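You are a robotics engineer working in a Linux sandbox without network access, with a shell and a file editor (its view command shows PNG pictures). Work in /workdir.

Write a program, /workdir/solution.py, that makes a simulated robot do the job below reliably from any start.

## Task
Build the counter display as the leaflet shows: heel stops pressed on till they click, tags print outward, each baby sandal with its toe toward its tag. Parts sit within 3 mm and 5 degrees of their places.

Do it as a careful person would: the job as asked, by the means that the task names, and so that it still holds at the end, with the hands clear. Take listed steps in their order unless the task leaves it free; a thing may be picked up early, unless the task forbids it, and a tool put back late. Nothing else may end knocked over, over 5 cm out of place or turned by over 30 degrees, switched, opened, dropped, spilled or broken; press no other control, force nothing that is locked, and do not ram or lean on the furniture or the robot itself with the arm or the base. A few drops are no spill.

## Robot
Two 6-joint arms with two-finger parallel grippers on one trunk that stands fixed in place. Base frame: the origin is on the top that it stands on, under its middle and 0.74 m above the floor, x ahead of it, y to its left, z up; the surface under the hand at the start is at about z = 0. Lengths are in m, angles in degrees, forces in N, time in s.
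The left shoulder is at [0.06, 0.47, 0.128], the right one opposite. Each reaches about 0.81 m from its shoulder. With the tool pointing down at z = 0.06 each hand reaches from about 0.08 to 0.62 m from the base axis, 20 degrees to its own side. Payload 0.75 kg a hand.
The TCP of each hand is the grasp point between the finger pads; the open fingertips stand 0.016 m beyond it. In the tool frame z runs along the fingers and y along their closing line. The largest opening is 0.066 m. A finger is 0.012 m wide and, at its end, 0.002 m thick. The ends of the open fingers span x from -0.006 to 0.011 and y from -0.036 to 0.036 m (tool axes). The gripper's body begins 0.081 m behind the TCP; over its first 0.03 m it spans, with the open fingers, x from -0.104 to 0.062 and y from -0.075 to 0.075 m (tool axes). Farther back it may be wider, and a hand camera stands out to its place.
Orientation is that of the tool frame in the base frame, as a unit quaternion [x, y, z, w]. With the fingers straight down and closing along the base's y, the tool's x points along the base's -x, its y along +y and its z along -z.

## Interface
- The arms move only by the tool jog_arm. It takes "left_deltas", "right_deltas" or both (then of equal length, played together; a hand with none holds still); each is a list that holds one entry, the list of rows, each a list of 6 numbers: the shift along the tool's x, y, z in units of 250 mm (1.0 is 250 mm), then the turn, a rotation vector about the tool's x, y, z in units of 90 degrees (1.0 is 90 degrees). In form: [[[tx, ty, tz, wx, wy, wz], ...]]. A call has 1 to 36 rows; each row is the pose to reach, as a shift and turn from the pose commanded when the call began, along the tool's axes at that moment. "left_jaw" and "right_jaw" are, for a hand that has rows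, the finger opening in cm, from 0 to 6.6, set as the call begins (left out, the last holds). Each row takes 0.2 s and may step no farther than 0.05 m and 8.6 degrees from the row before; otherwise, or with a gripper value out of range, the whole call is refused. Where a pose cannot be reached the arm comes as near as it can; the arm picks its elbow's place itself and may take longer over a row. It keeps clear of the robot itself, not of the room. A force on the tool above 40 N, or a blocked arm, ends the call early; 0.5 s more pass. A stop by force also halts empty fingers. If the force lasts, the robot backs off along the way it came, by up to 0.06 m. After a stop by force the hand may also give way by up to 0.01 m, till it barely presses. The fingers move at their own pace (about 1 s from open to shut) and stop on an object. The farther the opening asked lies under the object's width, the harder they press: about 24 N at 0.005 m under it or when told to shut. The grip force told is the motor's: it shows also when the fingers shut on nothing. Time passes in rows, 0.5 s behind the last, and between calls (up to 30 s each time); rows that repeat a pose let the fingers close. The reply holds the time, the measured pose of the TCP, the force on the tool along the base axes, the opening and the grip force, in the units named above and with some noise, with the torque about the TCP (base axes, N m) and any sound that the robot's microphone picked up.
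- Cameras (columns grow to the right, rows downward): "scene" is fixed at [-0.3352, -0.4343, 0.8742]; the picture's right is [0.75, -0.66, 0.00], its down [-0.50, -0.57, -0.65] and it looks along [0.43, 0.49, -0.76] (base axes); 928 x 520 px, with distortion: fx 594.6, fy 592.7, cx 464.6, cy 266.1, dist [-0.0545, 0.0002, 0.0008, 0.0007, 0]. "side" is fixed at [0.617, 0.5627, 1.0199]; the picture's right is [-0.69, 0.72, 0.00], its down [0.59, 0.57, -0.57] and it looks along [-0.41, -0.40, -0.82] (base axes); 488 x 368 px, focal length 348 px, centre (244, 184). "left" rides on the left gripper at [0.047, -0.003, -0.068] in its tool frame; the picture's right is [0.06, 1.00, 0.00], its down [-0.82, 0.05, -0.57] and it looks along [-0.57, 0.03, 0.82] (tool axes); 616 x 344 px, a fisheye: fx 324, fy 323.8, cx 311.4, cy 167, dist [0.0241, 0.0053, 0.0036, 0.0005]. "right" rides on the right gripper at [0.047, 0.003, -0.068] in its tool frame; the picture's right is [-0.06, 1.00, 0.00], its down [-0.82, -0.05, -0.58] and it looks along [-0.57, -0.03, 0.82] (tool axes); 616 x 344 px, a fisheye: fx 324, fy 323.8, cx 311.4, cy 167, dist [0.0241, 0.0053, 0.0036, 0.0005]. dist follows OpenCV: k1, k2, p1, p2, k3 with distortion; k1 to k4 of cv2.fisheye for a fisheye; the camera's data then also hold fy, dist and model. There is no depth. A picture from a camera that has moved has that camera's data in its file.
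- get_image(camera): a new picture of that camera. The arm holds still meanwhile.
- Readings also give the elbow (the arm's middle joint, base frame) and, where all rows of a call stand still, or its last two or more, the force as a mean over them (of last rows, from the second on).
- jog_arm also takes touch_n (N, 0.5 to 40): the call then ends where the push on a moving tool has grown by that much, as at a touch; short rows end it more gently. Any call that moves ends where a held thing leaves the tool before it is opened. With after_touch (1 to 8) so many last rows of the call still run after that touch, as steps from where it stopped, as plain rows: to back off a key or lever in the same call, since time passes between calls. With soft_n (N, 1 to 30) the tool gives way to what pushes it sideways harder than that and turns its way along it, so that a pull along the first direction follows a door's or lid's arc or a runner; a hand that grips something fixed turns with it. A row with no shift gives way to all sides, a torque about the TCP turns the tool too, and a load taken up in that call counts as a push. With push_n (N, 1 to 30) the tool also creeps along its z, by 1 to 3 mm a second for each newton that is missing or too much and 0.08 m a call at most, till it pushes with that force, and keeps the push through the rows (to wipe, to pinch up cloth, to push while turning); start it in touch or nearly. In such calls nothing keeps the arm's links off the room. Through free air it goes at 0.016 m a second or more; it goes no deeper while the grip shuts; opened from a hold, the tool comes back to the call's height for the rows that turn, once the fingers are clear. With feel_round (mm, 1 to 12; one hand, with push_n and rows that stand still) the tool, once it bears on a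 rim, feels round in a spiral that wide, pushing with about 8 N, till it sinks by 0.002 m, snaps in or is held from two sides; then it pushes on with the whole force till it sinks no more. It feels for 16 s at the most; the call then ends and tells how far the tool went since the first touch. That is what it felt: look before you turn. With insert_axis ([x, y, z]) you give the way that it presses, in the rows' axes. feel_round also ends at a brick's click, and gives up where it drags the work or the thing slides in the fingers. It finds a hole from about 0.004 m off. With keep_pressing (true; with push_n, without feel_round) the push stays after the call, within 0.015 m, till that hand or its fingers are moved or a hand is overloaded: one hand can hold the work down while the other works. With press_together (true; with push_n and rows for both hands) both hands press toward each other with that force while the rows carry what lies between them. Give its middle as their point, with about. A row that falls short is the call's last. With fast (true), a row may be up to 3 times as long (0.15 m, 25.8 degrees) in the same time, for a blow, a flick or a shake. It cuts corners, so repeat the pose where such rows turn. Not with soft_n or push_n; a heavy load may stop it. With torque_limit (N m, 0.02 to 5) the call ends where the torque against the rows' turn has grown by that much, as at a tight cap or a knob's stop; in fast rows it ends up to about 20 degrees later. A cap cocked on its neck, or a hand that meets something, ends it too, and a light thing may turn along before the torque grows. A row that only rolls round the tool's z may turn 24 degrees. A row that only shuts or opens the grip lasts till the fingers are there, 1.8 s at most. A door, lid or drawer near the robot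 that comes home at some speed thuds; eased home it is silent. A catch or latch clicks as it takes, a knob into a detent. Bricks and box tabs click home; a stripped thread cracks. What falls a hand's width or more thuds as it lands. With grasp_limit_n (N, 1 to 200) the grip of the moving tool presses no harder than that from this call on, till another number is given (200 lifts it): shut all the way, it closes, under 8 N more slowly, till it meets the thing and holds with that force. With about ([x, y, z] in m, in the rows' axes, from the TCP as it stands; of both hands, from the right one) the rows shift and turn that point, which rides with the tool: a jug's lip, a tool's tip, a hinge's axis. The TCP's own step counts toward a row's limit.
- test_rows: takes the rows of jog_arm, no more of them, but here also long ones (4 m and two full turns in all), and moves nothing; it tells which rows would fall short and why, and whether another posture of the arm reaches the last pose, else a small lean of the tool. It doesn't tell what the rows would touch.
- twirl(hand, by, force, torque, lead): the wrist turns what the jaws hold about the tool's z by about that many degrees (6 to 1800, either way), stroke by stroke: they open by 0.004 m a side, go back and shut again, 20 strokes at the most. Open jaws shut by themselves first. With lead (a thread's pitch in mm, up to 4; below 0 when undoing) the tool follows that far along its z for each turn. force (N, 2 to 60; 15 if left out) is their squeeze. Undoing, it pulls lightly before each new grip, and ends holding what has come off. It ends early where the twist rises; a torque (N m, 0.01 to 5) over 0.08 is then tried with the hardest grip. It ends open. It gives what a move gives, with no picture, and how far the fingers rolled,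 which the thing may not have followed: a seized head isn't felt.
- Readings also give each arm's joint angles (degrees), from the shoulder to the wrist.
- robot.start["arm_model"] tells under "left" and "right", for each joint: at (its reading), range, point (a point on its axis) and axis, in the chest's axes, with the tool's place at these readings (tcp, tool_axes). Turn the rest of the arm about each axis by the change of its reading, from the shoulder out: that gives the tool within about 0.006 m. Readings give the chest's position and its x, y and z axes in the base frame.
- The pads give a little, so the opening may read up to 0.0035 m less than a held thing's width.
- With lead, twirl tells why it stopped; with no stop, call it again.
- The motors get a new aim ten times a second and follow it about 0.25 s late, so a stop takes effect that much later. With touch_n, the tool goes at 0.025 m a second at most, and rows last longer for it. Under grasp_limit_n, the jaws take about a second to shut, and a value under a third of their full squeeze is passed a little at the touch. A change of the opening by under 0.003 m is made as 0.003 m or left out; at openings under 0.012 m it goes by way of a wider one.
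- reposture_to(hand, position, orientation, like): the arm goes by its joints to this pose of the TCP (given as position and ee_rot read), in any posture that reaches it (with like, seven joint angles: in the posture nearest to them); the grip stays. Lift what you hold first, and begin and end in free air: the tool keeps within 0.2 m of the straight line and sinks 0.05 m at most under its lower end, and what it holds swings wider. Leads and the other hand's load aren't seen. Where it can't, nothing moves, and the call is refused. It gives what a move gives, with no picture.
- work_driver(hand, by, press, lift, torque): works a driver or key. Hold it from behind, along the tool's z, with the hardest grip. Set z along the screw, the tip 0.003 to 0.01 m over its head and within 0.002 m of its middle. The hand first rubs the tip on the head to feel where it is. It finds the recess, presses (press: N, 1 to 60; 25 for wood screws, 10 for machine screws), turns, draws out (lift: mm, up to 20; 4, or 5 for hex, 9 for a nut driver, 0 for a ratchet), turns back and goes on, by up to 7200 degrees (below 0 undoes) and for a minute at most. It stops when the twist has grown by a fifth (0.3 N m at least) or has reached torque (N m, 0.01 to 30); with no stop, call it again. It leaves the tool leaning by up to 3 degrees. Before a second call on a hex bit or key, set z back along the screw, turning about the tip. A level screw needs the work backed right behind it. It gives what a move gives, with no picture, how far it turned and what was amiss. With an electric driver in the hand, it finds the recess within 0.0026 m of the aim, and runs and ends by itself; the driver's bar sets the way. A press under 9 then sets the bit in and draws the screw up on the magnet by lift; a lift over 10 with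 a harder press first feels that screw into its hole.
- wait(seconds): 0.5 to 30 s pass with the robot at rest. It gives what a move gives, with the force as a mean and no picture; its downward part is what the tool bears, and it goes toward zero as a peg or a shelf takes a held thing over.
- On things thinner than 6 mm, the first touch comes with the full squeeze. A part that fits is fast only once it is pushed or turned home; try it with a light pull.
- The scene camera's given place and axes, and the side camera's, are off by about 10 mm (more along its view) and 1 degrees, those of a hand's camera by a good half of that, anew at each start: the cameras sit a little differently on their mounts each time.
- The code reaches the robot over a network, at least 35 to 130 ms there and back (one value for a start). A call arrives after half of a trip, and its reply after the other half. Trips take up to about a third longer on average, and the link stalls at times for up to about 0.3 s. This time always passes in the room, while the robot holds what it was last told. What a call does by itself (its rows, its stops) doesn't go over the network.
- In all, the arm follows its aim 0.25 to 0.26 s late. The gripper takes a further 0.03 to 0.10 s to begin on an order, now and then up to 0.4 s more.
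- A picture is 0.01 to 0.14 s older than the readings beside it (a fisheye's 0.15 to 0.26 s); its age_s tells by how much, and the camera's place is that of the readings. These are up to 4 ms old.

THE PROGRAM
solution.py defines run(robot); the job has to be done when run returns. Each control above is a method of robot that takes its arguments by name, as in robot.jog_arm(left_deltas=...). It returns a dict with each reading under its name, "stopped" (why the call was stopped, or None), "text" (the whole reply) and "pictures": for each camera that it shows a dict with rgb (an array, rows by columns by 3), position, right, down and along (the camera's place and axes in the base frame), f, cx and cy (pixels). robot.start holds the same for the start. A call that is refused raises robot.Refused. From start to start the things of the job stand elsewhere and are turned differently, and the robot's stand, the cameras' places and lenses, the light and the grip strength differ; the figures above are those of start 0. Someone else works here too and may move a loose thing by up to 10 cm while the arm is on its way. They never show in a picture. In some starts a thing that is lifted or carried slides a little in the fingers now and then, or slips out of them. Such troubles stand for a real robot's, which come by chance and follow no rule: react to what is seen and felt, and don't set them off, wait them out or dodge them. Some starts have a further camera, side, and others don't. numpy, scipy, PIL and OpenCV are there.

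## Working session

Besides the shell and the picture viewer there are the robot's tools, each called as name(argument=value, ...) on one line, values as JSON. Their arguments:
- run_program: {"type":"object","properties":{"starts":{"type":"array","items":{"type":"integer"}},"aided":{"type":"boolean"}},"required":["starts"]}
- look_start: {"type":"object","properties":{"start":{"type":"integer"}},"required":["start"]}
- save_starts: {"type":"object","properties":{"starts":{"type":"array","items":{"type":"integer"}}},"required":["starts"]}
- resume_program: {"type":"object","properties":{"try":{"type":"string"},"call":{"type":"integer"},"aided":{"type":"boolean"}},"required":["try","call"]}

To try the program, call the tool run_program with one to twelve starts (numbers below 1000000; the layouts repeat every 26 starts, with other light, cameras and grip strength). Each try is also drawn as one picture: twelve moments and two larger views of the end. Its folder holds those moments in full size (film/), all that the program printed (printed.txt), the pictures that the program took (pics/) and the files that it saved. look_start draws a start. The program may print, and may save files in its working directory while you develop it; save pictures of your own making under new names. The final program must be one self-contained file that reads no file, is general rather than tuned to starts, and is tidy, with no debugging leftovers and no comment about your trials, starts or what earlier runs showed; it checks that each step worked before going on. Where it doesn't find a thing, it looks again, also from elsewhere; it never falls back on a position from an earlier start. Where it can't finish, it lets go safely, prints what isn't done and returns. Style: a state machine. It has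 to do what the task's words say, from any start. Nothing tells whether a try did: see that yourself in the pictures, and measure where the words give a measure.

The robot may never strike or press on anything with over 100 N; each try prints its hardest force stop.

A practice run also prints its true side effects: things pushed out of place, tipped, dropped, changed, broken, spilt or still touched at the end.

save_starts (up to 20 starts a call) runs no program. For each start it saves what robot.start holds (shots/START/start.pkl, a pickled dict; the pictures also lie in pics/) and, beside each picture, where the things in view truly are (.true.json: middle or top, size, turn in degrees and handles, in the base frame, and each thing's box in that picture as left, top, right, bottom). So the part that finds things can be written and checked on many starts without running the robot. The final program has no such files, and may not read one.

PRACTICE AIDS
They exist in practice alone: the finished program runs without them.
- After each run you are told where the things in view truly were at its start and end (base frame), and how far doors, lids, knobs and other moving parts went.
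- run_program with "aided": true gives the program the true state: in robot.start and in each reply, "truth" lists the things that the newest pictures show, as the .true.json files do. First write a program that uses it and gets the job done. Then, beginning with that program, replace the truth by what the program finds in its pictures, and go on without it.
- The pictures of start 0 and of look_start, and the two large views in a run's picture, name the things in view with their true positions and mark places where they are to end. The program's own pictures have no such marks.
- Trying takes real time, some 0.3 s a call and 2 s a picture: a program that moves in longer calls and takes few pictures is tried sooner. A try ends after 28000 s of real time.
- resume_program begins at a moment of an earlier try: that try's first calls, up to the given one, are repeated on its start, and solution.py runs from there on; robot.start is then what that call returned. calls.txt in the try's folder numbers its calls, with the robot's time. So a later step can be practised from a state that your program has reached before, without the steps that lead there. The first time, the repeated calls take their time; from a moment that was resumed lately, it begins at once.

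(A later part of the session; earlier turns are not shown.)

```bash
cd /workdir && cat src/z_job.py | tail -n +331
```

```text
        self.spot = self.plate[:3, 3]
        for thing in self.loose(self.seat.kind):
            self.things.remove(thing)
        raise Trouble(f"no {self.seat.kind.family} can be found and gripped")

    def loose(self, kind):
        return [thing for thing in self.things if thing.kind is kind and thing.seat is None]

    def best_move(self, seat):
        planners, best = [self.planner(thing) for thing in self.loose(seat.kind)], None
        for plan in (Planner.direct, Planner.relay, Planner.lay):
            for planner in planners if plan is Planner.direct or best is None or best.cost > RELAY_COST + 2 else ():
                best = plan(planner, seat, np.inf if best is None else best.cost) or best
        return best

    def early_move(self, seat):
        """A move that fetches a part for a later seat from where the display would wall it in, or None."""
        step = next(k for k, step in enumerate(self.steps) if seat in step)
        earlier = sum(self.steps[:step], [])
        ahead = [Thing(other.kind, other.pose(self.plate)) for other in earlier if other.thing is None]
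        staying = [thing for thing in self.things if thing.seat or all(thing.kind is not other.kind for other in earlier)]
        for thing in self.loose(seat.kind):
            if not thing.is_judged and norm(thing.middle() - self.plate[:3, 3]) < 0.33:
                thing.is_judged = True
                later = min((berth.cost for berth in self.planner(thing, staying + ahead).best_berths(1)), default=np.inf)
                move = later > 5 and self.planner(thing, ahead=ahead).relay(seat, later + RELAY_COST)
                if move:
                    return move
        return None

    def study(self):
        """Takes a closer look at a part whose front or top is still in doubt."""
        thing, options = self.move.thing, []
        thing.studies, self.spot = thing.studies + 1, thing.middle()
        random = np.random.default_rng(thing.studies)
        for arm in self.arms:
            router = Router(arm, self.planner(thing).spaces(arm, thing.T)[1] + thing.solids(), FULL_OPENING)
            for yaw, tilt, distance in random.uniform((-np.pi, -0.6, 0.17), (np.pi, 0.6, 0.32), (200, 3)):
                R = rot_z(yaw) @ rot_y(tilt) @ DOWN
                T = pose(self.spot - R @ apply(arm.mount, Z * distance), R)
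                if arm.strain(T) < 3 and router.gap(arm.solve(T)) > ROUTE_MARGIN:
                    view = arm.preview(arm.solve(T))
                    clarity = thing.kind.marks(view, thing.T, self.occluders(view, thing))[1][thing.evidence.argmin()]
                    options += [(clarity - 0.1 * arm.strain(T), arm, T)] * bool(clarity > 0.5)
        note("STUDY", thing.kind.name, thing.evidence, len(options))  # dev
        if options:
            _, arm, T = max(options, key=lambda option: option[0])
            self.go_to(arm, T, FULL_OPENING)
            view = self.look(arm)
            if self.confirm(thing, view):
                thing.weigh_mark(view, self.occluders(view, thing))
        return self.choose

    def approach(self):
        note_move(self.move, self.seat)  # dev
        thing, pick = self.move.thing, self.move.pick
        was, self.spot = thing.T, thing.middle()
        leeway = cylinder(0.16, 0, apply(was, part_skin(thing.kind))[:, 2].max(), *self.spot[:2])
        above = shifted(pick.part @ pick.grip.T, Z * pick.rise)
        self.park(self.other(pick.arm))
        if not self.carry_route(pick.arm.solve(above), self.move.place, inverse(pick.grip.T)):
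            raise Hitch(f"there would be no way to carry the {thing.kind.name}")
        self.go_to(pick.arm, above, pick.opening, [leeway])
        view = self.look(pick.arm)
        found_again = any(kind is thing.kind and norm(place - self.spot) < 0.004 for kind, place in self.unconfirmed)
        prior = SEEN_BEFORE if is_upright(was) and was[2, 3] < PLATE_TOP + 0.01 else thing.kind.just_placed if thing.placings else DROPPED
        if not self.confirm(thing, view, prior) and not found_again:
            self.things.remove(thing)
            self.unconfirmed.append((thing.kind, self.spot))
            raise Trouble(f"the {thing.kind.name} is not where it was")
        if thing.weigh_mark(view, self.occluders(view, thing)) or not is_within(thing.T, was, 0.006, 6 * DEG):
            return self.choose
        self.move = self.move._replace(pick=pick._replace(part=thing.T @ inverse(was) @ pick.part))
        return self.grasp

    def grasp(self):
        thing, pick = self.move.thing, self.move.pick
        arm, T = pick.arm, pick.part @ pick.grip.T
        thing.failed_grips.append(pick.grip.T)
        for height in sorted({pick.rise - HOVER + 0.012, pick.rise - HOVER + 0.003, 0.006, 0.0}, reverse=True):
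            arm.glide(shifted(T, Z * height))
            note("  down %.0f" % (height / MM), difference(arm.tool(), shifted(T, Z * height))[:3] / MM, arm.bearing)  # dev
            if arm.bearing > 14 and arm.tool()[2, 3] > T[2, 3] + 0.004:
                raise Trouble(f"the fingers met something on their way down to the {thing.kind.name}")
        arm.set_jaw(0, grasp_limit_n=FULL_GRIP)
        note("  grip", arm.opening, arm.squeeze, difference(arm.tool(), T)[:3] / MM)  # dev
        if abs(arm.opening - pick.grip.width) > 0.007:
            raise Trouble(f"the fingers missed the {thing.kind.name}")
        ideal = inverse(pick.grip.T)
        self.hold = nudged(ideal, difference(inverse(arm.tool()) @ pick.part, ideal) * [1, 0, 1, 0, 1, 0])
        arm.glide(shifted(T, Z * pick.rise), touching=True)
        return self.carry

    def held(self):
        """The berth in which the part is now in the hand."""
        pick = self.move.pick
        return pick._replace(grip=pick.grip._replace(T=inverse(self.hold)))

    def moves_on(self):
        """Where the part in the fingers may go, the best first: on its way, aside, or back to where it lay."""
        move, held, planner = self.move, self.held(), self.planner(self.move.thing)
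        if move.place is not None:
            if not is_within(held.grip.T, move.place.grip.T, 0.004, 5 * DEG):
                yield planner.onward(held, self.seat, move.seat is None)
            yield move
        yield planner.onward(held, self.seat, True)
        yield move._replace(place=held, seat=None)

    def carry(self):
        """Takes the part to just over its place, by the way that it really lies in the fingers."""
        thing, arm = self.move.thing, self.arm
        if arm.squeeze < 10:
            arm.set_jaw(0, grasp_limit_n=FULL_GRIP)
        self.see_hold(self.look(arm))
        for self.move in filter(None, self.moves_on()):
            path = self.carry_route(arm.q, self.move.place, self.hold)
            if path:
                break
        else:
            raise Hitch(f"there is no way to carry the {thing.kind.name}")
        self.move = self.move._replace(place=self.move.place._replace(grip=self.held().grip))
        note_move(self.move, self.seat)  # dev
        arm.follow(path, stride=0.03)
        if thing.kind is STOP and self.move.seat is not None:
            arm.set_jaw(0, grasp_limit_n=LIGHT_GRIP)
        return self.hover

    def hover(self):
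        """Takes a last look at the part in the fingers and at its place below."""
        view = self.look(self.arm)
        self.see_hold(view)
        if not is_within(inverse(self.hold), self.move.place.grip.T, 0.004, 5 * DEG):
            return self.carry
        self.goal = self.move.place.part
        self.spot = self.spot if self.is_in_doubt else self.goal[:3, 3]
        if self.move.seat is not None:
            self.goal = self.see_seat(view, self.seat) @ inverse(self.seat.pose(self.plate)) @ self.goal
        return self.set_down

    def set_down(self):
        """Lowers the part onto its place. A heel stop is held so lightly that it gives way before the shelf does."""
        kind, arm, seated = self.move.thing.kind, self.arm, self.move.seat is not None
        T, engage, level = self.goal @ inverse(self.hold), kind.engage * seated, self.goal[2, 3]
        arm.line_up(shifted(T, Z * engage + ENTRY_SHIFTS[self.entries] * bool(engage)), self.hold[:3, 3], kind.aim if seated else 3 * MM)
        arm.sink(self.hold[:3, 3], level + (engage - 0.0045 if engage else MM))
        if engage and kind is not STOP and (arm.tool() @ self.hold)[2, 3] < level + engage - 0.0025:
            arm.glide(shifted(T, -Z * 0.002), 0.004, touching=True)
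        if not seated or self.has_arrived(kind):
            return self.let_go
        self.entries += 1
        if self.entries == len(ENTRY_SHIFTS):
            raise Trouble(f"the {self.seat.name} does not go in")
        arm.glide(shifted(T, Z * self.move.place.rise), touching=True)
        return self.hover

    def has_arrived(self, kind):
        """Whether the part in the fingers has found its seat; the demands ease with each try."""
        is_plain = kind is not STOP or self.see_hold(self.look(self.arm)) > 0.57 - 0.04 * self.entries
        miss = difference(self.arm.tool() @ self.hold, self.goal)
        note("  set", miss / np.repeat([MM, DEG], 3), self.arm.reply[self.arm.name + "_force"], self.arm.squeeze)  # dev
        if kind is STOP:
            return is_plain and miss[2] < 0.0065 and norm(miss[:2]) < 0.003 and norm(miss[3:5]) < 10 * DEG
        return miss[2] < 0.0035 if kind.engage else norm(miss[:2]) < (1.2 + 0.3 * self.entries) * MM

    def let_go(self):
        thing, arm, place = self.move.thing, self.arm, self.move.place
        arm.set_jaw(place.opening, grasp_limit_n=FULL_GRIP)
        thing.T, thing.studies, self.hold, self.searches = self.goal, 0, None, 0
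        if self.move.seat is not None or not is_within(self.goal, self.move.pick.part, 0.02, 20 * DEG):
            thing.failed_grips = []
        if self.move.seat is not None:
            self.put_in_seat(thing, self.seat)
            thing.placings += 1
        arm.rise(self.planner(thing).clearance(place.grip, self.goal))
        return self.check

    def check(self):
        thing, view = self.move.thing, self.look(self.arm)
        if thing.seat is not None:
            self.verify(thing.seat, view)
        elif not self.confirm(thing, view):
            raise Trouble(f"the {thing.kind.name} did not stay where it was put")
        return self.choose

    def press_home(self):
        """Presses a heel stop until it clicks, rocking the hand's weight from the shelf over onto the stop."""
        shelf, stop = self.seat.base.pose(self.plate), self.seat.thing
        self.spot, options = stop.middle(), []
        for arm, (T, tip, cost) in itertools.product(self.arms, straddles()):
            tools = np.array([shelf @ T, shifted(shelf @ T, Z * (HOVER + 0.012))])
            cost += arm.strain(tools).max() + (arm is not self.arm)
            if cost < np.inf:
                room = Router(arm, self.planner(stop).spaces(arm, shelf)[1], FULL_OPENING).body_gaps(arm.solve(tools[0]), 0.03).min()
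                options += [(cost + 4 * ramp(room, 0.025, 0.0) ** 2, arm, T, tip)] * bool(room > 0.005)
        if not options:
            raise Hitch(f"neither hand reaches the {self.seat.name}")
        _, arm, T, tip = min(options, key=lambda option: option[0])
        note("PRESS", arm.name, show(T), _)  # dev
        self.go_to(arm, shifted(shelf @ T, Z * HOVER), FULL_OPENING)
        T = self.see_seat(self.look(arm), self.seat) @ inverse(self.seat.place) @ T
        clicks = arm.clicks
        arm.line_up(T, tip, MM)
        arm.sink(tip, apply(T, tip)[2] - MM)
        for _ in range(8):
            if arm.clicks == clicks and arm.bearing < 33:
                arm.bear_down(tip, 5.0, shelf[:3, 1] * 0.25 * DEG)
                note("  press", difference(arm.tool(), T) / np.repeat([MM, DEG], 3), arm.reply[arm.name + "_force"], arm.reply[arm.name + "_torque"], arm.opening)  # dev
        stop.has_clicked = arm.clicks > clicks
        arm.rise(HOVER + 0.01)
        view = self.look(arm)
        self.verify(self.seat, view)
        self.verify(self.seat.base, view)
        if not stop.has_clicked:
            raise Trouble(f"the {self.seat.name} did not click")
        return self.choose

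    # ------------------------------------------------------------ states: trouble and the end

    def meet(self, trouble):
        """Takes note of what went wrong and gives the state that deals with it."""
        print(f"Trouble: {trouble}.")
        self.troubles += 1
        self.is_in_doubt |= not isinstance(trouble, Hitch)
        if isinstance(trouble, Hitch) and self.move is not None:
            self.move.thing.failed_grips.append(self.move.pick.grip.T)
        return self.recover if self.troubles <= MOST_TROUBLES else self.give_up

    def recover(self):
        """Frees the hand and has it put aside what it holds."""
        arm = self.arm
        if not self.is_holding():
            if self.hold is not None:
                self.spot, self.is_in_doubt = arm.tool()[:3, 3] * [1, 1, 0], True
                self.things.remove(self.move.thing)
            self.hold = None
            arm.set_jaw(max(arm.opening, self.move.pick.opening if self.move else 0.0), grasp_limit_n=FULL_GRIP)
        if arm.tool()[2, 3] < 0.22:
            arm.rise(0.04)
        arm.reset_aim()
        if self.hold is not None:
            self.move, self.entries = self.move._replace(place=None), 0
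            return self.carry
        return self.choose if self.things else self.calibrate

    def inspect(self):
        """Looks the finished display over from above."""
        self.views, self.spot = [], self.plate[:3, 3]
        spots = np.array([seat.thing.middle() for seat in self.seats[-6:]])
        for arm in (self.arm, self.other(self.arm)):
            self.park(self.other(arm))
            options = sorted(lookouts(arm), key=lambda q: norm(arm.camera(q)[:3, 3] - spots.mean(0)) - shown(arm, q, spots, Space(TRUNK)).sum())
            if any(self.high_router(arm).gap(q) > 0.025 and self.go_high(arm, q) for q in options):
                self.views.append(self.look(arm))
        if not self.review():
            raise Trouble("a part has left its place")
        return self.finish

    def finish(self):
        for arm in self.arms:
            self.park(arm)
        return None

    def give_up(self):
        """Lowers what the hand still holds until something bears it, lets go and clears the hands."""
        if self.is_holding():
            load = apply(self.hold, part_skin(self.move.thing.kind))
            for _ in range(40):
                if self.arm.bearing < 12 and apply(self.arm.tool(), load)[:, 2].min() > 2 * MM:
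                    self.arm.glide(shifted(self.arm.tool(), -Z * 0.007), touching=True)
            self.arm.set_jaw(self.move.pick.opening, grasp_limit_n=FULL_GRIP)
            self.hold = None
            self.arm.rise(0.06)
        return self.finish

    def report(self):
        undone = [seat.name for seat in self.seats if not seat.is_done()]
        print("Not done: " + "; ".join(undone) + "." if undone else "The display is built.")


def run(robot):
    job = Job(robot)
    state = job.calibrate
    state = job.choose if RESUME else state  # dev
    for _ in range(MOST_STATES):
        try:
            state = state()
        except Exception as trouble:
            note("TROUBLE", trouble if isinstance(trouble, Trouble) else traceback.format_exc())  # dev
            state = job.meet(trouble)
        if state is None or job.troubles > MOST_TROUBLES + 3:
            break
    job.report()
```

run_program(starts=[122,124,125,126])

```text
start 122: the program ran to its end; ended at 1329 s after 838 calls; force stops 0; side effects: none; picture: runs/030_start122/film.png
truly, at the start (base frame, m): short post middle [0.166, 0.321, 0.024], turned 150.0 degrees; short post middle [0.483, 0.071, 0.024], turned -28.0 degrees; display shelf middle [0.425, 0.293, 0.009], turned 97.0 degrees; article tag middle [0.359, -0.194, 0.017], turned -179.0 degrees; baby sandal middle [0.445, -0.284, 0.028], turned -7.0 degrees; medium post middle [0.508, 0.386, 0.042], turned -65.0 degrees; medium post middle [0.676, 0.361, 0.042], turned 51.0 degrees; display shelf middle [0.294, 0.393, 0.009], turned -80.0 degrees; article tag middle [0.47, -0.106, 0.017], turned 155.0 degrees; baby sandal middle [0.094, -0.258, 0.024], turned -124.0 degrees; tall post middle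 [0.418, 0.374, 0.059], turned -86.0 degrees; tall post middle [0.578, 0.351, 0.059], turned -97.0 degrees; display shelf middle [0.299, 0.521, 0.009], turned -98.0 degrees; article tag middle [0.243, -0.397, 0.017], turned 73.0 degrees; baby sandal middle [0.163, -0.089, 0.027], turned -106.0 degrees; heel stop middle [0.298, -0.386, 0.011], turned 173.0 degrees
truly, at the end (base frame, m): short post middle [0.375, 0.185, 0.048], turned 152.0 degrees; short post middle [0.275, 0.185, 0.048], turned -48.0 degrees; display shelf middle [0.326, 0.014, 0.143], turned -89.0 degrees; article tag middle [0.208, 0.184, 0.033], turned -90.0 degrees; baby sandal middle [0.317, 0.184, 0.101], turned -90.0 degrees; medium post middle [0.375, 0.099, 0.066], turned -26.0 degrees; medium post middle [0.275, 0.1, 0.066], turned 155.0 degrees; display shelf middle [0.325, 0.099, 0.108], turned -90.0 degrees; article tag middle [0.208, 0.099, 0.033], turned -90.0 degrees; baby sandal middle [0.317, 0.099, 0.132], turned -90.0 degrees; tall post middle [0.375, 0.015, 0.083], turned -134.0 degrees; tall post middle [0.276, 0.015, 0.083], turned -131.0 degrees; display shelf middle [0.325, 0.185, 0.073], turned -90.0 degrees; article tag middle [0.209, 0.016, 0.033], turned -90.0 degrees; baby sandal middle [0.317, 0.016, 0.17], turned -91.0 degrees; heel stop middle [0.4, 0.185, 0.084], turned -67.0 degrees
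The blue sandal in the middle column sits badly and is placed again.
The display is built.

start 124: the program ran to its end; ended at 1185 s after 712 calls; force stops 0; side effects: none; picture: runs/030_start124/film.png
truly, at the start (base frame, m): short post middle [0.46, -0.174, 0.024], turned -176.0 degrees; short post middle [0.642, -0.348, 0.024], turned -33.0 degrees; display shelf middle [0.272, 0.092, 0.009], turned -88.0 degrees; article tag middle [0.419, -0.372, 0.017], turned -7.0 degrees; baby sandal middle [0.26, -0.372, 0.028], turned -92.0 degrees; medium post middle [0.414, 0.394, 0.042], turned -89.0 degrees; medium post middle [0.449, 0.327, 0.042], turned -8.0 degrees; display shelf middle [0.231, 0.198, 0.009], turned -97.0 degrees; article tag middle [0.453, -0.325, 0.017], turned -81.0 degrees; baby sandal middle [0.324, -0.584, 0.024], turned 132.0 degrees; tall post middle [0.435, 0.144, 0.059], turned -92.0 degrees; tall post middle [0.438, 0.236, 0.059], turned -116.0 degrees; display shelf middle [0.258, 0.332, 0.009], turned -118.0 degrees; article tag middle [0.459, -0.459, 0.017], turned 152.0 degrees; baby sandal middle [0.215, -0.292, 0.027], turned 98.0 degrees; heel stop middle [0.388, -0.328, 0.011], turned -5.0 degrees
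truly, at the end (base frame, m): short post middle [0.375, -0.015, 0.048], turned -156.0 degrees; display shelf middle [0.325, -0.1, 0.108], turned -89.0 degrees; article tag middle [0.209, -0.014, 0.033], turned -90.0 degrees; baby sandal middle [0.316, -0.014, 0.101], turned -90.0 degrees; medium post middle [0.375, -0.1, 0.066], turned -123.0 degrees; medium post middle [0.275, -0.1, 0.066], turned -54.0 degrees; display shelf middle [0.325, -0.185, 0.143], turned -89.0 degrees; article tag middle [0.208, -0.099, 0.033], turned -90.0 degrees; baby sandal middle [0.317, -0.1, 0.132], turned -90.0 degrees; tall post middle [0.375, -0.185, 0.083], turned 14.0 degrees; tall post middle [0.275, -0.185, 0.083], turned -37.0 degrees; display shelf middle [0.324, -0.015, 0.073], turned -89.0 degrees; article tag middle [0.209, -0.184, 0.033], turned -90.0 degrees; baby sandal middle [0.316, -0.186, 0.17], turned -89.0 degrees; heel stop middle [0.4, -0.1, 0.119], turned 57.0 degrees; heel stop middle [0.4, -0.184, 0.154], turned 42.0 degrees
The display is built.

start 125: the program ran to its end; ended at 2249 s after 1346 calls; force stops 0; side effects: none; picture: runs/030_start125/film.png
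truly, at the start (base frame, m): short post middle [0.431, 0.028, 0.024], turned 37.0 degrees; short post middle [0.298, -0.296, 0.024], turned -95.0 degrees; display shelf middle [0.271, 0.195, 0.009], turned -94.0 degrees; article tag middle [0.34, -0.239, 0.017], turned -171.0 degrees; baby sandal middle [0.495, -0.425, 0.028], turned 162.0 degrees; medium post middle [0.443, 0.346, 0.042], turned 138.0 degrees; medium post middle [0.525, 0.328, 0.042], turned 136.0 degrees; display shelf middle [0.206, 0.306, 0.009], turned -89.0 degrees; article tag middle [0.317, -0.466, 0.017], turned 151.0 degrees; baby sandal middle [0.189, -0.331, 0.024], turned -104.0 degrees; tall post middle [0.336, 0.301, 0.059], turned -56.0 degrees; tall post middle [0.446, 0.234, 0.059], turned -124.0 degrees; display shelf middle [0.315, 0.483, 0.009], turned -126.0 degrees; article tag middle [0.425, -0.305, 0.017], turned -160.0 degrees; baby sandal middle [0.211, -0.212, 0.027], turned -66.0 degrees; heel stop middle [0.352, -0.341, 0.011], turned 135.0 degrees
truly, at the end (base frame, m): short post middle [0.325, 0.085, 0.048], turned 30.0 degrees; short post middle [0.225, 0.085, 0.048], turned -73.0 degrees; display shelf middle [0.28, 0.174, 0.009], turned -90.0 degrees; article tag middle [0.34, -0.239, 0.017], turned -171.0 degrees; baby sandal middle [0.495, -0.425, 0.028], turned 162.0 degrees; medium post middle [0.326, 0.0, 0.066], turned 101.0 degrees; medium post middle [0.225, 0.0, 0.066], turned 71.0 degrees; display shelf middle [0.275, 0.0, 0.108], turned -90.0 degrees; article tag middle [0.317, -0.466, 0.017], turned 151.0 degrees; baby sandal middle [0.189, -0.331, 0.024], turned -104.0 degrees; tall post middle [0.225, -0.085, 0.083], turned -107.0 degrees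; tall post middle [0.325, -0.085, 0.083], turned -157.0 degrees; display shelf middle [0.276, 0.084, 0.073], turned -90.0 degrees; article tag middle [0.425, -0.305, 0.017], turned -160.0 degrees; baby sandal middle [0.211, -0.212, 0.027], turned -66.0 degrees; heel stop middle [0.352, -0.341, 0.011], turned 135.0 degrees
Trouble: the short post is not where it was.
Trouble: the left arm was stopped: stopped in row 12 (left hand): the held thing left the tool; the commanded pose is now the measured one.
The shelf in the left column sits badly and is placed again.
Trouble: the fingers missed the shelf.
Trouble: the fingers missed the shelf.
Trouble: the shelf is not where it was.
Trouble: no shelf can be found and gripped.
Trouble: no shelf can be found and gripped.
Trouble: no shelf can be found and gripped.
Trouble: no shelf can be found and gripped.
Trouble: no shelf can be found and gripped.
Trouble: no shelf can be found and gripped.
Trouble: no shelf can be found and gripped.
Trouble: no shelf can be found and gripped.
Trouble: no shelf can be found and gripped.
Trouble: no shelf can be found and gripped.
Trouble: no shelf can be found and gripped.
Not done: shelf in the right column; heel stop in the left column; heel stop in the middle column; heel stop in the right column; red tag in the left column; blue tag in the middle column; green tag in the right column; red sandal in the left column; blue sandal in the middle column; green sandal in the right column.

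start 126: the program ran to its end; ended at 1589 s after 1018 calls; force stops 0; side effects: none; picture: runs/030_start126/film.png
truly, at the start (base frame, m): short post middle [0.471, 0.109, 0.024], turned 66.0 degrees; short post middle [0.36, -0.089, 0.024], turned 121.0 degrees; display shelf middle [0.25, 0.302, 0.009], turned 93.0 degrees; article tag middle [0.505, -0.041, 0.017], turned 99.0 degrees; baby sandal middle [0.288, -0.218, 0.028], turned -91.0 degrees; medium post middle [0.488, 0.5, 0.042], turned 123.0 degrees; medium post middle [0.436, 0.418, 0.042], turned 53.0 degrees; display shelf middle [0.232, 0.385, 0.009], turned -87.0 degrees; article tag middle [0.472, -0.146, 0.017], turned -24.0 degrees; baby sandal middle [0.197, -0.318, 0.024], turned 105.0 degrees; tall post middle [0.42, 0.346, 0.059], turned -72.0 degrees; tall post middle [0.429, 0.477, 0.059], turned -88.0 degrees; display shelf middle [0.245, 0.521, 0.009], turned 51.0 degrees; article tag middle [0.49, -0.247, 0.017], turned -10.0 degrees; baby sandal middle [0.235, -0.108, 0.027], turned -103.0 degrees; heel stop middle [0.602, -0.223, 0.011], turned -51.0 degrees
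truly, at the end (base frame, m): short post middle [0.375, 0.185, 0.048], turned 157.0 degrees; short post middle [0.274, 0.185, 0.048], turned 131.0 degrees; display shelf middle [0.325, 0.1, 0.108], turned -91.0 degrees; article tag middle [0.209, 0.184, 0.033], turned -90.0 degrees; baby sandal middle [0.315, 0.186, 0.101], turned -89.0 degrees; medium post middle [0.375, 0.099, 0.066], turned 59.0 degrees; medium post middle [0.275, 0.1, 0.066], turned -38.0 degrees; display shelf middle [0.324, 0.186, 0.073], turned -90.0 degrees; article tag middle [0.208, 0.1, 0.033], turned -90.0 degrees; baby sandal middle [0.318, 0.1, 0.132], turned -90.0 degrees; tall post middle [0.275, 0.015, 0.083], turned -110.0 degrees; tall post middle [0.375, 0.015, 0.083], turned -148.0 degrees; display shelf middle [0.325, 0.015, 0.143], turned -90.0 degrees; article tag middle [0.208, 0.016, 0.033], turned -90.0 degrees; baby sandal middle [0.316, 0.017, 0.17], turned -91.0 degrees; heel stop middle [0.399, 0.186, 0.084], turned 38.0 degrees
Trouble: the short post is not where it was.
Trouble: the left arm was stopped: stopped in row 5 (left hand): the held thing left the tool; the commanded pose is now the measured one.
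Trouble: the left arm was stopped: stopped in row 5 (left hand): the held thing left the tool; the commanded pose is now the measured one.
The red sandal in the left column sits badly and is placed again.
The green sandal in the right column sits badly and is placed again.
The display is built.
```

```bash
cd /workdir && grep -v "miss \|down\|sink\|still" runs/030_start125/notes.txt | awk '/TROUBLE/{c++} c>=2' | cut -c1-230 | head -120
```

```text
327 t529 TROUBLE the left arm was stopped: stopped in row 12 (left hand): the held thing left the tool; the commanded pose is now the measured one
333 t538   plate v68 93/94 [ 0.3  0.8  0.2 -0.1  0.   0. ]
333 t538   seat v68 93/94 [ 0.3  0.8  0.1 -0.   0.   0. ]
333 t538   verify shelf v68 62/102 [ 3.4  4.5 14.9 -0.1 -3.6  1.3]
333 t538 at seat shelf in the left column None
333 t538 at seat shelf in the middle column None
333 t538 found []
352 t570   plate v68 94/94 [ 0.3  0.8  0.1 -0.1  0.   0. ]
352 t570 at seat shelf in the left column None
352 t570 at seat shelf in the middle column None
352 t570 found []
352 t570 found []
352 t570 found []
352 t570 found []
359 t589   plate v68 94/94 [ 0.3  0.8  0.1 -0.1  0.   0. ]
359 t589 at seat shelf in the left column None
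359 t589 at seat shelf in the middle column None
359 t589 found []
359 t589 found []
359 t589 found []
359 t589 found []
384 t637   plate v68 94/94 [ 0.3  0.8  0.1 -0.1  0.   0. ]
384 t637 at seat shelf in the left column None
384 t637 at seat shelf in the middle column None
384 t637 found []
384 t637 found []
384 t637 found []
384 t637 found []
409 t692   plate v68 94/94 [ 0.3  0.8  0.1 -0.1  0.   0. ]
409 t692 at seat shelf in the left column None
409 t692 at seat shelf in the middle column None
409 t692 found []
409 t692 found []
409 t692 found []
409 t692 found []
409 t692 MOVE shelf (278.2 93.2 78.9 | -0.2 -3.6 1.8) -> shelf in the left column left tilt 4 0 open 66 cost 0.1 0.1
413 t721   confirm v93 28/50 [-4.9 -0.6  6.9  0.7  2.7 -1.4]
413 t721 MOVE shelf (273.3 92.7 85.8 | 0.5 -1.0 0.3) -> shelf in the left column left tilt 1 0 open 66 cost 0.1 0.1
416 t724   confirm v94 40/52 [-0.4  0.4  3.8  0.3  2.3 -0.7]
421 t730   grip 0.0 22.3 [-1.6 -1.1 -4.1]
421 t730 TROUBLE the fingers missed the shelf
449 t777   plate v99 90/90 [-0.1  0.5  0.2 -0.1  0.1  0. ]
449 t777 at seat shelf in the left column None
449 t777 found [('shelf', '(278.1 177.2 0.7 | 0.0 0.1 0.5)')]
449 t777 MOVE shelf (272.9 93.1 89.6 | 0.8 1.4 -0.3) -> shelf in the left column left tilt 9 10 open 66 cost 0.1 0.1
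452 t786   confirm v103 28/50 [ 2.7 -1.2  0.9 -0.6 -0.4  0.3]
457 t793   grip 0.0 21.2 [-0.7  0.9 -2.7]
457 t793 TROUBLE the fingers missed the shelf
511 t887   plate v108 88/88 [-0.2  0.5  0.4 -0.1  0.1 -0. ]
511 t887 MOVE shelf (275.7 91.9 90.6 | 0.3 1.0 -0.0) -> shelf in the left column left tilt 11 10 open 66 cost 0.2 0.1
514 t894   confirm v120 26/52 [-0.  -0.7 -0.8  0.  -1.7  0.3]
514 t894 TROUBLE the shelf is not where it was
598 t1032   plate v125 92/98 [ 0.2  1.2 -0.1 -0.   0.1  0. ]
598 t1032 at seat shelf in the left column (274.8 87.4 64.3 | 1.0 0.2 0.0)
598 t1032 MOVE shelf (274.8 87.4 64.3 | 1.0 0.2 0.0) -> shelf in the left column left tilt 1 0 open 66 cost 0.1 0.1
602 t1040   confirm v146 51/52 [ 0.2 -0.3 -0.3 -1.  -0.3  0.1]
607 t1046   grip 0.0569 28.0 [-0.1  0.4 -0.8]
610 t1049   hold + 40 v147 43/47 [-0.  -0.  -0.4  0.1 -0.3 -0.2]
610 t1049 MOVE shelf (275.5 89.3 98.4 | 0.9 -0.2 0.7) -> shelf in the left column left tilt 0 0 open 66 cost 0.1 0.1
613 t1051   hold + 43 v148 43/47 [-0.   0.  -0.   0.   0.1 -0. ]
613 t1051   seat v148 5/5 [ 0.3  0.2  0.   0.  -0.  -0. ]
625 t1066   set [ 1.2 -1.5  0.5 -0.2 -0.1  0. ] [4.0, -5.0, 4.3] 28.1
629 t1070   seat v149 12/12 [ 0.6  0.4  0.   0.  -0.  -0. ]
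629 t1070   verify shelf v149 60/68 [ 0.5 -0.6  1.3 -0.1  0.3 -0.1]
629 t1070 MOVE shelf (203.6 307.6 -0.3 | 0.1 -0.0 1.0) -> shelf in the middle column left tilt 0 0 open 66 cost 0.1 0.1
632 t1076   confirm v150 50/50 [0.8 0.7 1.1 0.  0.  0.1]
637 t1082   grip 0.0569 27.8 [-0.9  1.3 -1.3]
640 t1084   hold + 47 v151 47/47 [ 0.  -0.   0.3  0.1 -0.2  0.1]
640 t1084 MOVE shelf (203.9 311.4 40.3 | 0.8 -0.4 1.4) -> shelf in the middle column left tilt 0 1 open 66 cost 0.1 0.1
643 t1090   hold + 42 v152 42/47 [ 0.1  0.  -0.1  0.  -0.   0. ]
643 t1090   seat v152 9/9 [ 0.4 -0.   0.2 -0.  -0.   0. ]
660 t1110   set [ 0.4 -0.4  0.5 -0.2 -0.1  0. ] [4.9, -7.6, 6.6] 28.0
664 t1114   seat v153 13/13 [ 0.4  0.1  0.1  0.  -0.  -0.1]
664 t1114   verify shelf v153 58/68 [-0.2 -0.4  0.4 -0.3  0.   0.2]
664 t1114 TROUBLE no shelf can be found and gripped
686 t1151   plate v157 81/81 [-0.3  0.5  0.3 -0.1  0.1  0. ]
686 t1151   seat v157 81/81 [-0.3  0.5  0.2 -0.   0.   0. ]
686 t1151   verify shelf v157 97/107 [ 1.2 -1.6 -0.6  0.6 -0.1 -0.1]
686 t1151   seat v157 81/81 [-0.3  0.5  0.2 -0.   0.   0. ]
686 t1151   verify shelf v157 78/88 [-0.1 -1.5 -0.6  0.6  0.1  0.1]
686 t1151 found [('shelf', '(278.3 177.1 0.5 | 0.0 0.1 0.6)')]
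686 t1151 TROUBLE no shelf can be found and gripped
718 t1206   plate v163 84/84 [ 0.3  0.7  0.3 -0.   0.1 -0. ]
718 t1206   seat v163 84/84 [ 0.2  0.7  0.3 -0.   0.  -0. ]
718 t1206   verify shelf v163 98/107 [ 1.  -1.7 -0.8  0.5 -0.2  0. ]
718 t1206   seat v163 84/84 [ 0.2  0.7  0.3 -0.   0.  -0. ]
718 t1206   verify shelf v163 70/88 [-0.  -1.8 -1.   0.3 -0.1  0.1]
718 t1206 found [('shelf', '(278.5 177.1 0.5 | 0.0 0.1 0.5)')]
718 t1206 TROUBLE no shelf can be found and gripped
774 t1297   plate v172 81/81 [-0.1  0.8  0.2 -0.1  0.1  0.1]
774 t1297   seat v172 81/81 [-0.1  0.8  0.2 -0.   0.   0.1]
774 t1297   verify shelf v172 96/107 [ 1.2 -1.5 -0.4  0.8 -0.1  0. ]
774 t1297   seat v172 81/81 [-0.1  0.8  0.2 -0.   0.   0.1]
774 t1297   verify shelf v172 75/88 [ 0.1 -1.8 -1.   0.3  0.   0.2]
774 t1297 found [('shelf', '(278.8 177.2 0.5 | 0.0 0.1 0.5)')]
774 t1297 TROUBLE no shelf can be found and gripped
853 t1428   plate v189 86/86 [ 0.1  0.4  0.  -0.1  0.  -0. ]
853 t1428   seat v189 86/86 [ 0.1  0.4  0.1 -0.   0.  -0. ]
853 t1428   verify shelf v189 95/102 [ 1.  -0.7  0.7 -0.1  0.4 -0.1]
853 t1428   seat v189 86/86 [ 0.1  0.4  0.1 -0.   0.  -0. ]
853 t1428   verify shelf v189 70/81 [-0.4 -1.  -0.2  0.4 -0.2  0.1]
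853 t1428 found [('shelf', '(278.8 177.0 0.3 | 0.0 0.0 0.5)')]
853 t1428 TROUBLE no shelf can be found and gripped
933 t1560   plate v212 120/120 [-0.6  1.5  0.4  0.1 -0.   0.1]
933 t1560   seat v214 135/135 [-0.5  0.5  0.1  0.  -0.  -0.1]
933 t1560   verify shelf v214 77/92 [ 1.9 -0.9 -0.1  0.2 -0.   0.1]
933 t1560   seat v211 105/105 [-0.2  0.9  0.9 -0.   0.   0.1]
933 t1560   verify shelf v211 41/46 [ 0.5 -0.4  0.7 -0.  -0.   0.7]
933 t1560 found [('shelf', '(278.6 177.0 0.0 | 0.0 0.0 0.5)')]
933 t1560 TROUBLE no shelf can be found and gripped
1012 t1692   plate v236 120/120 [-0.8  0.9  0.5  0.  -0.  -0. ]
1012 t1692   seat v238 133/134 [-0.5  0.5  0.1  0.  -0.   0. ]
1012 t1692   verify shelf v238 75/91 [ 1.9 -0.8  0.1  0.  -0.  -0. ]
1012 t1692   seat v235 105/105 [-0.7  0.9  0.4 -0.   0.   0. ]
1012 t1692   verify shelf v235 38/46 [ 0.3 -0.4  0.4 -0.1 -0.   0.6]
1012 t1692 found [('shelf', '(278.5 177.1 -0.1 | 0.0 0.0 0.5)')]
1012 t1692 TROUBLE no shelf can be found and gripped
1094 t1826   plate v261 82/82 [-0.3  0.4  0.3 -0.1  0.1  0. ]
1094 t1826   seat v261 83/83 [-0.3  0.4  0.2 -0.1  0.   0. ]
1094 t1826   verify shelf v261 99/107 [ 1.2 -1.4 -0.2  0.8  0.3 -0.2]
```

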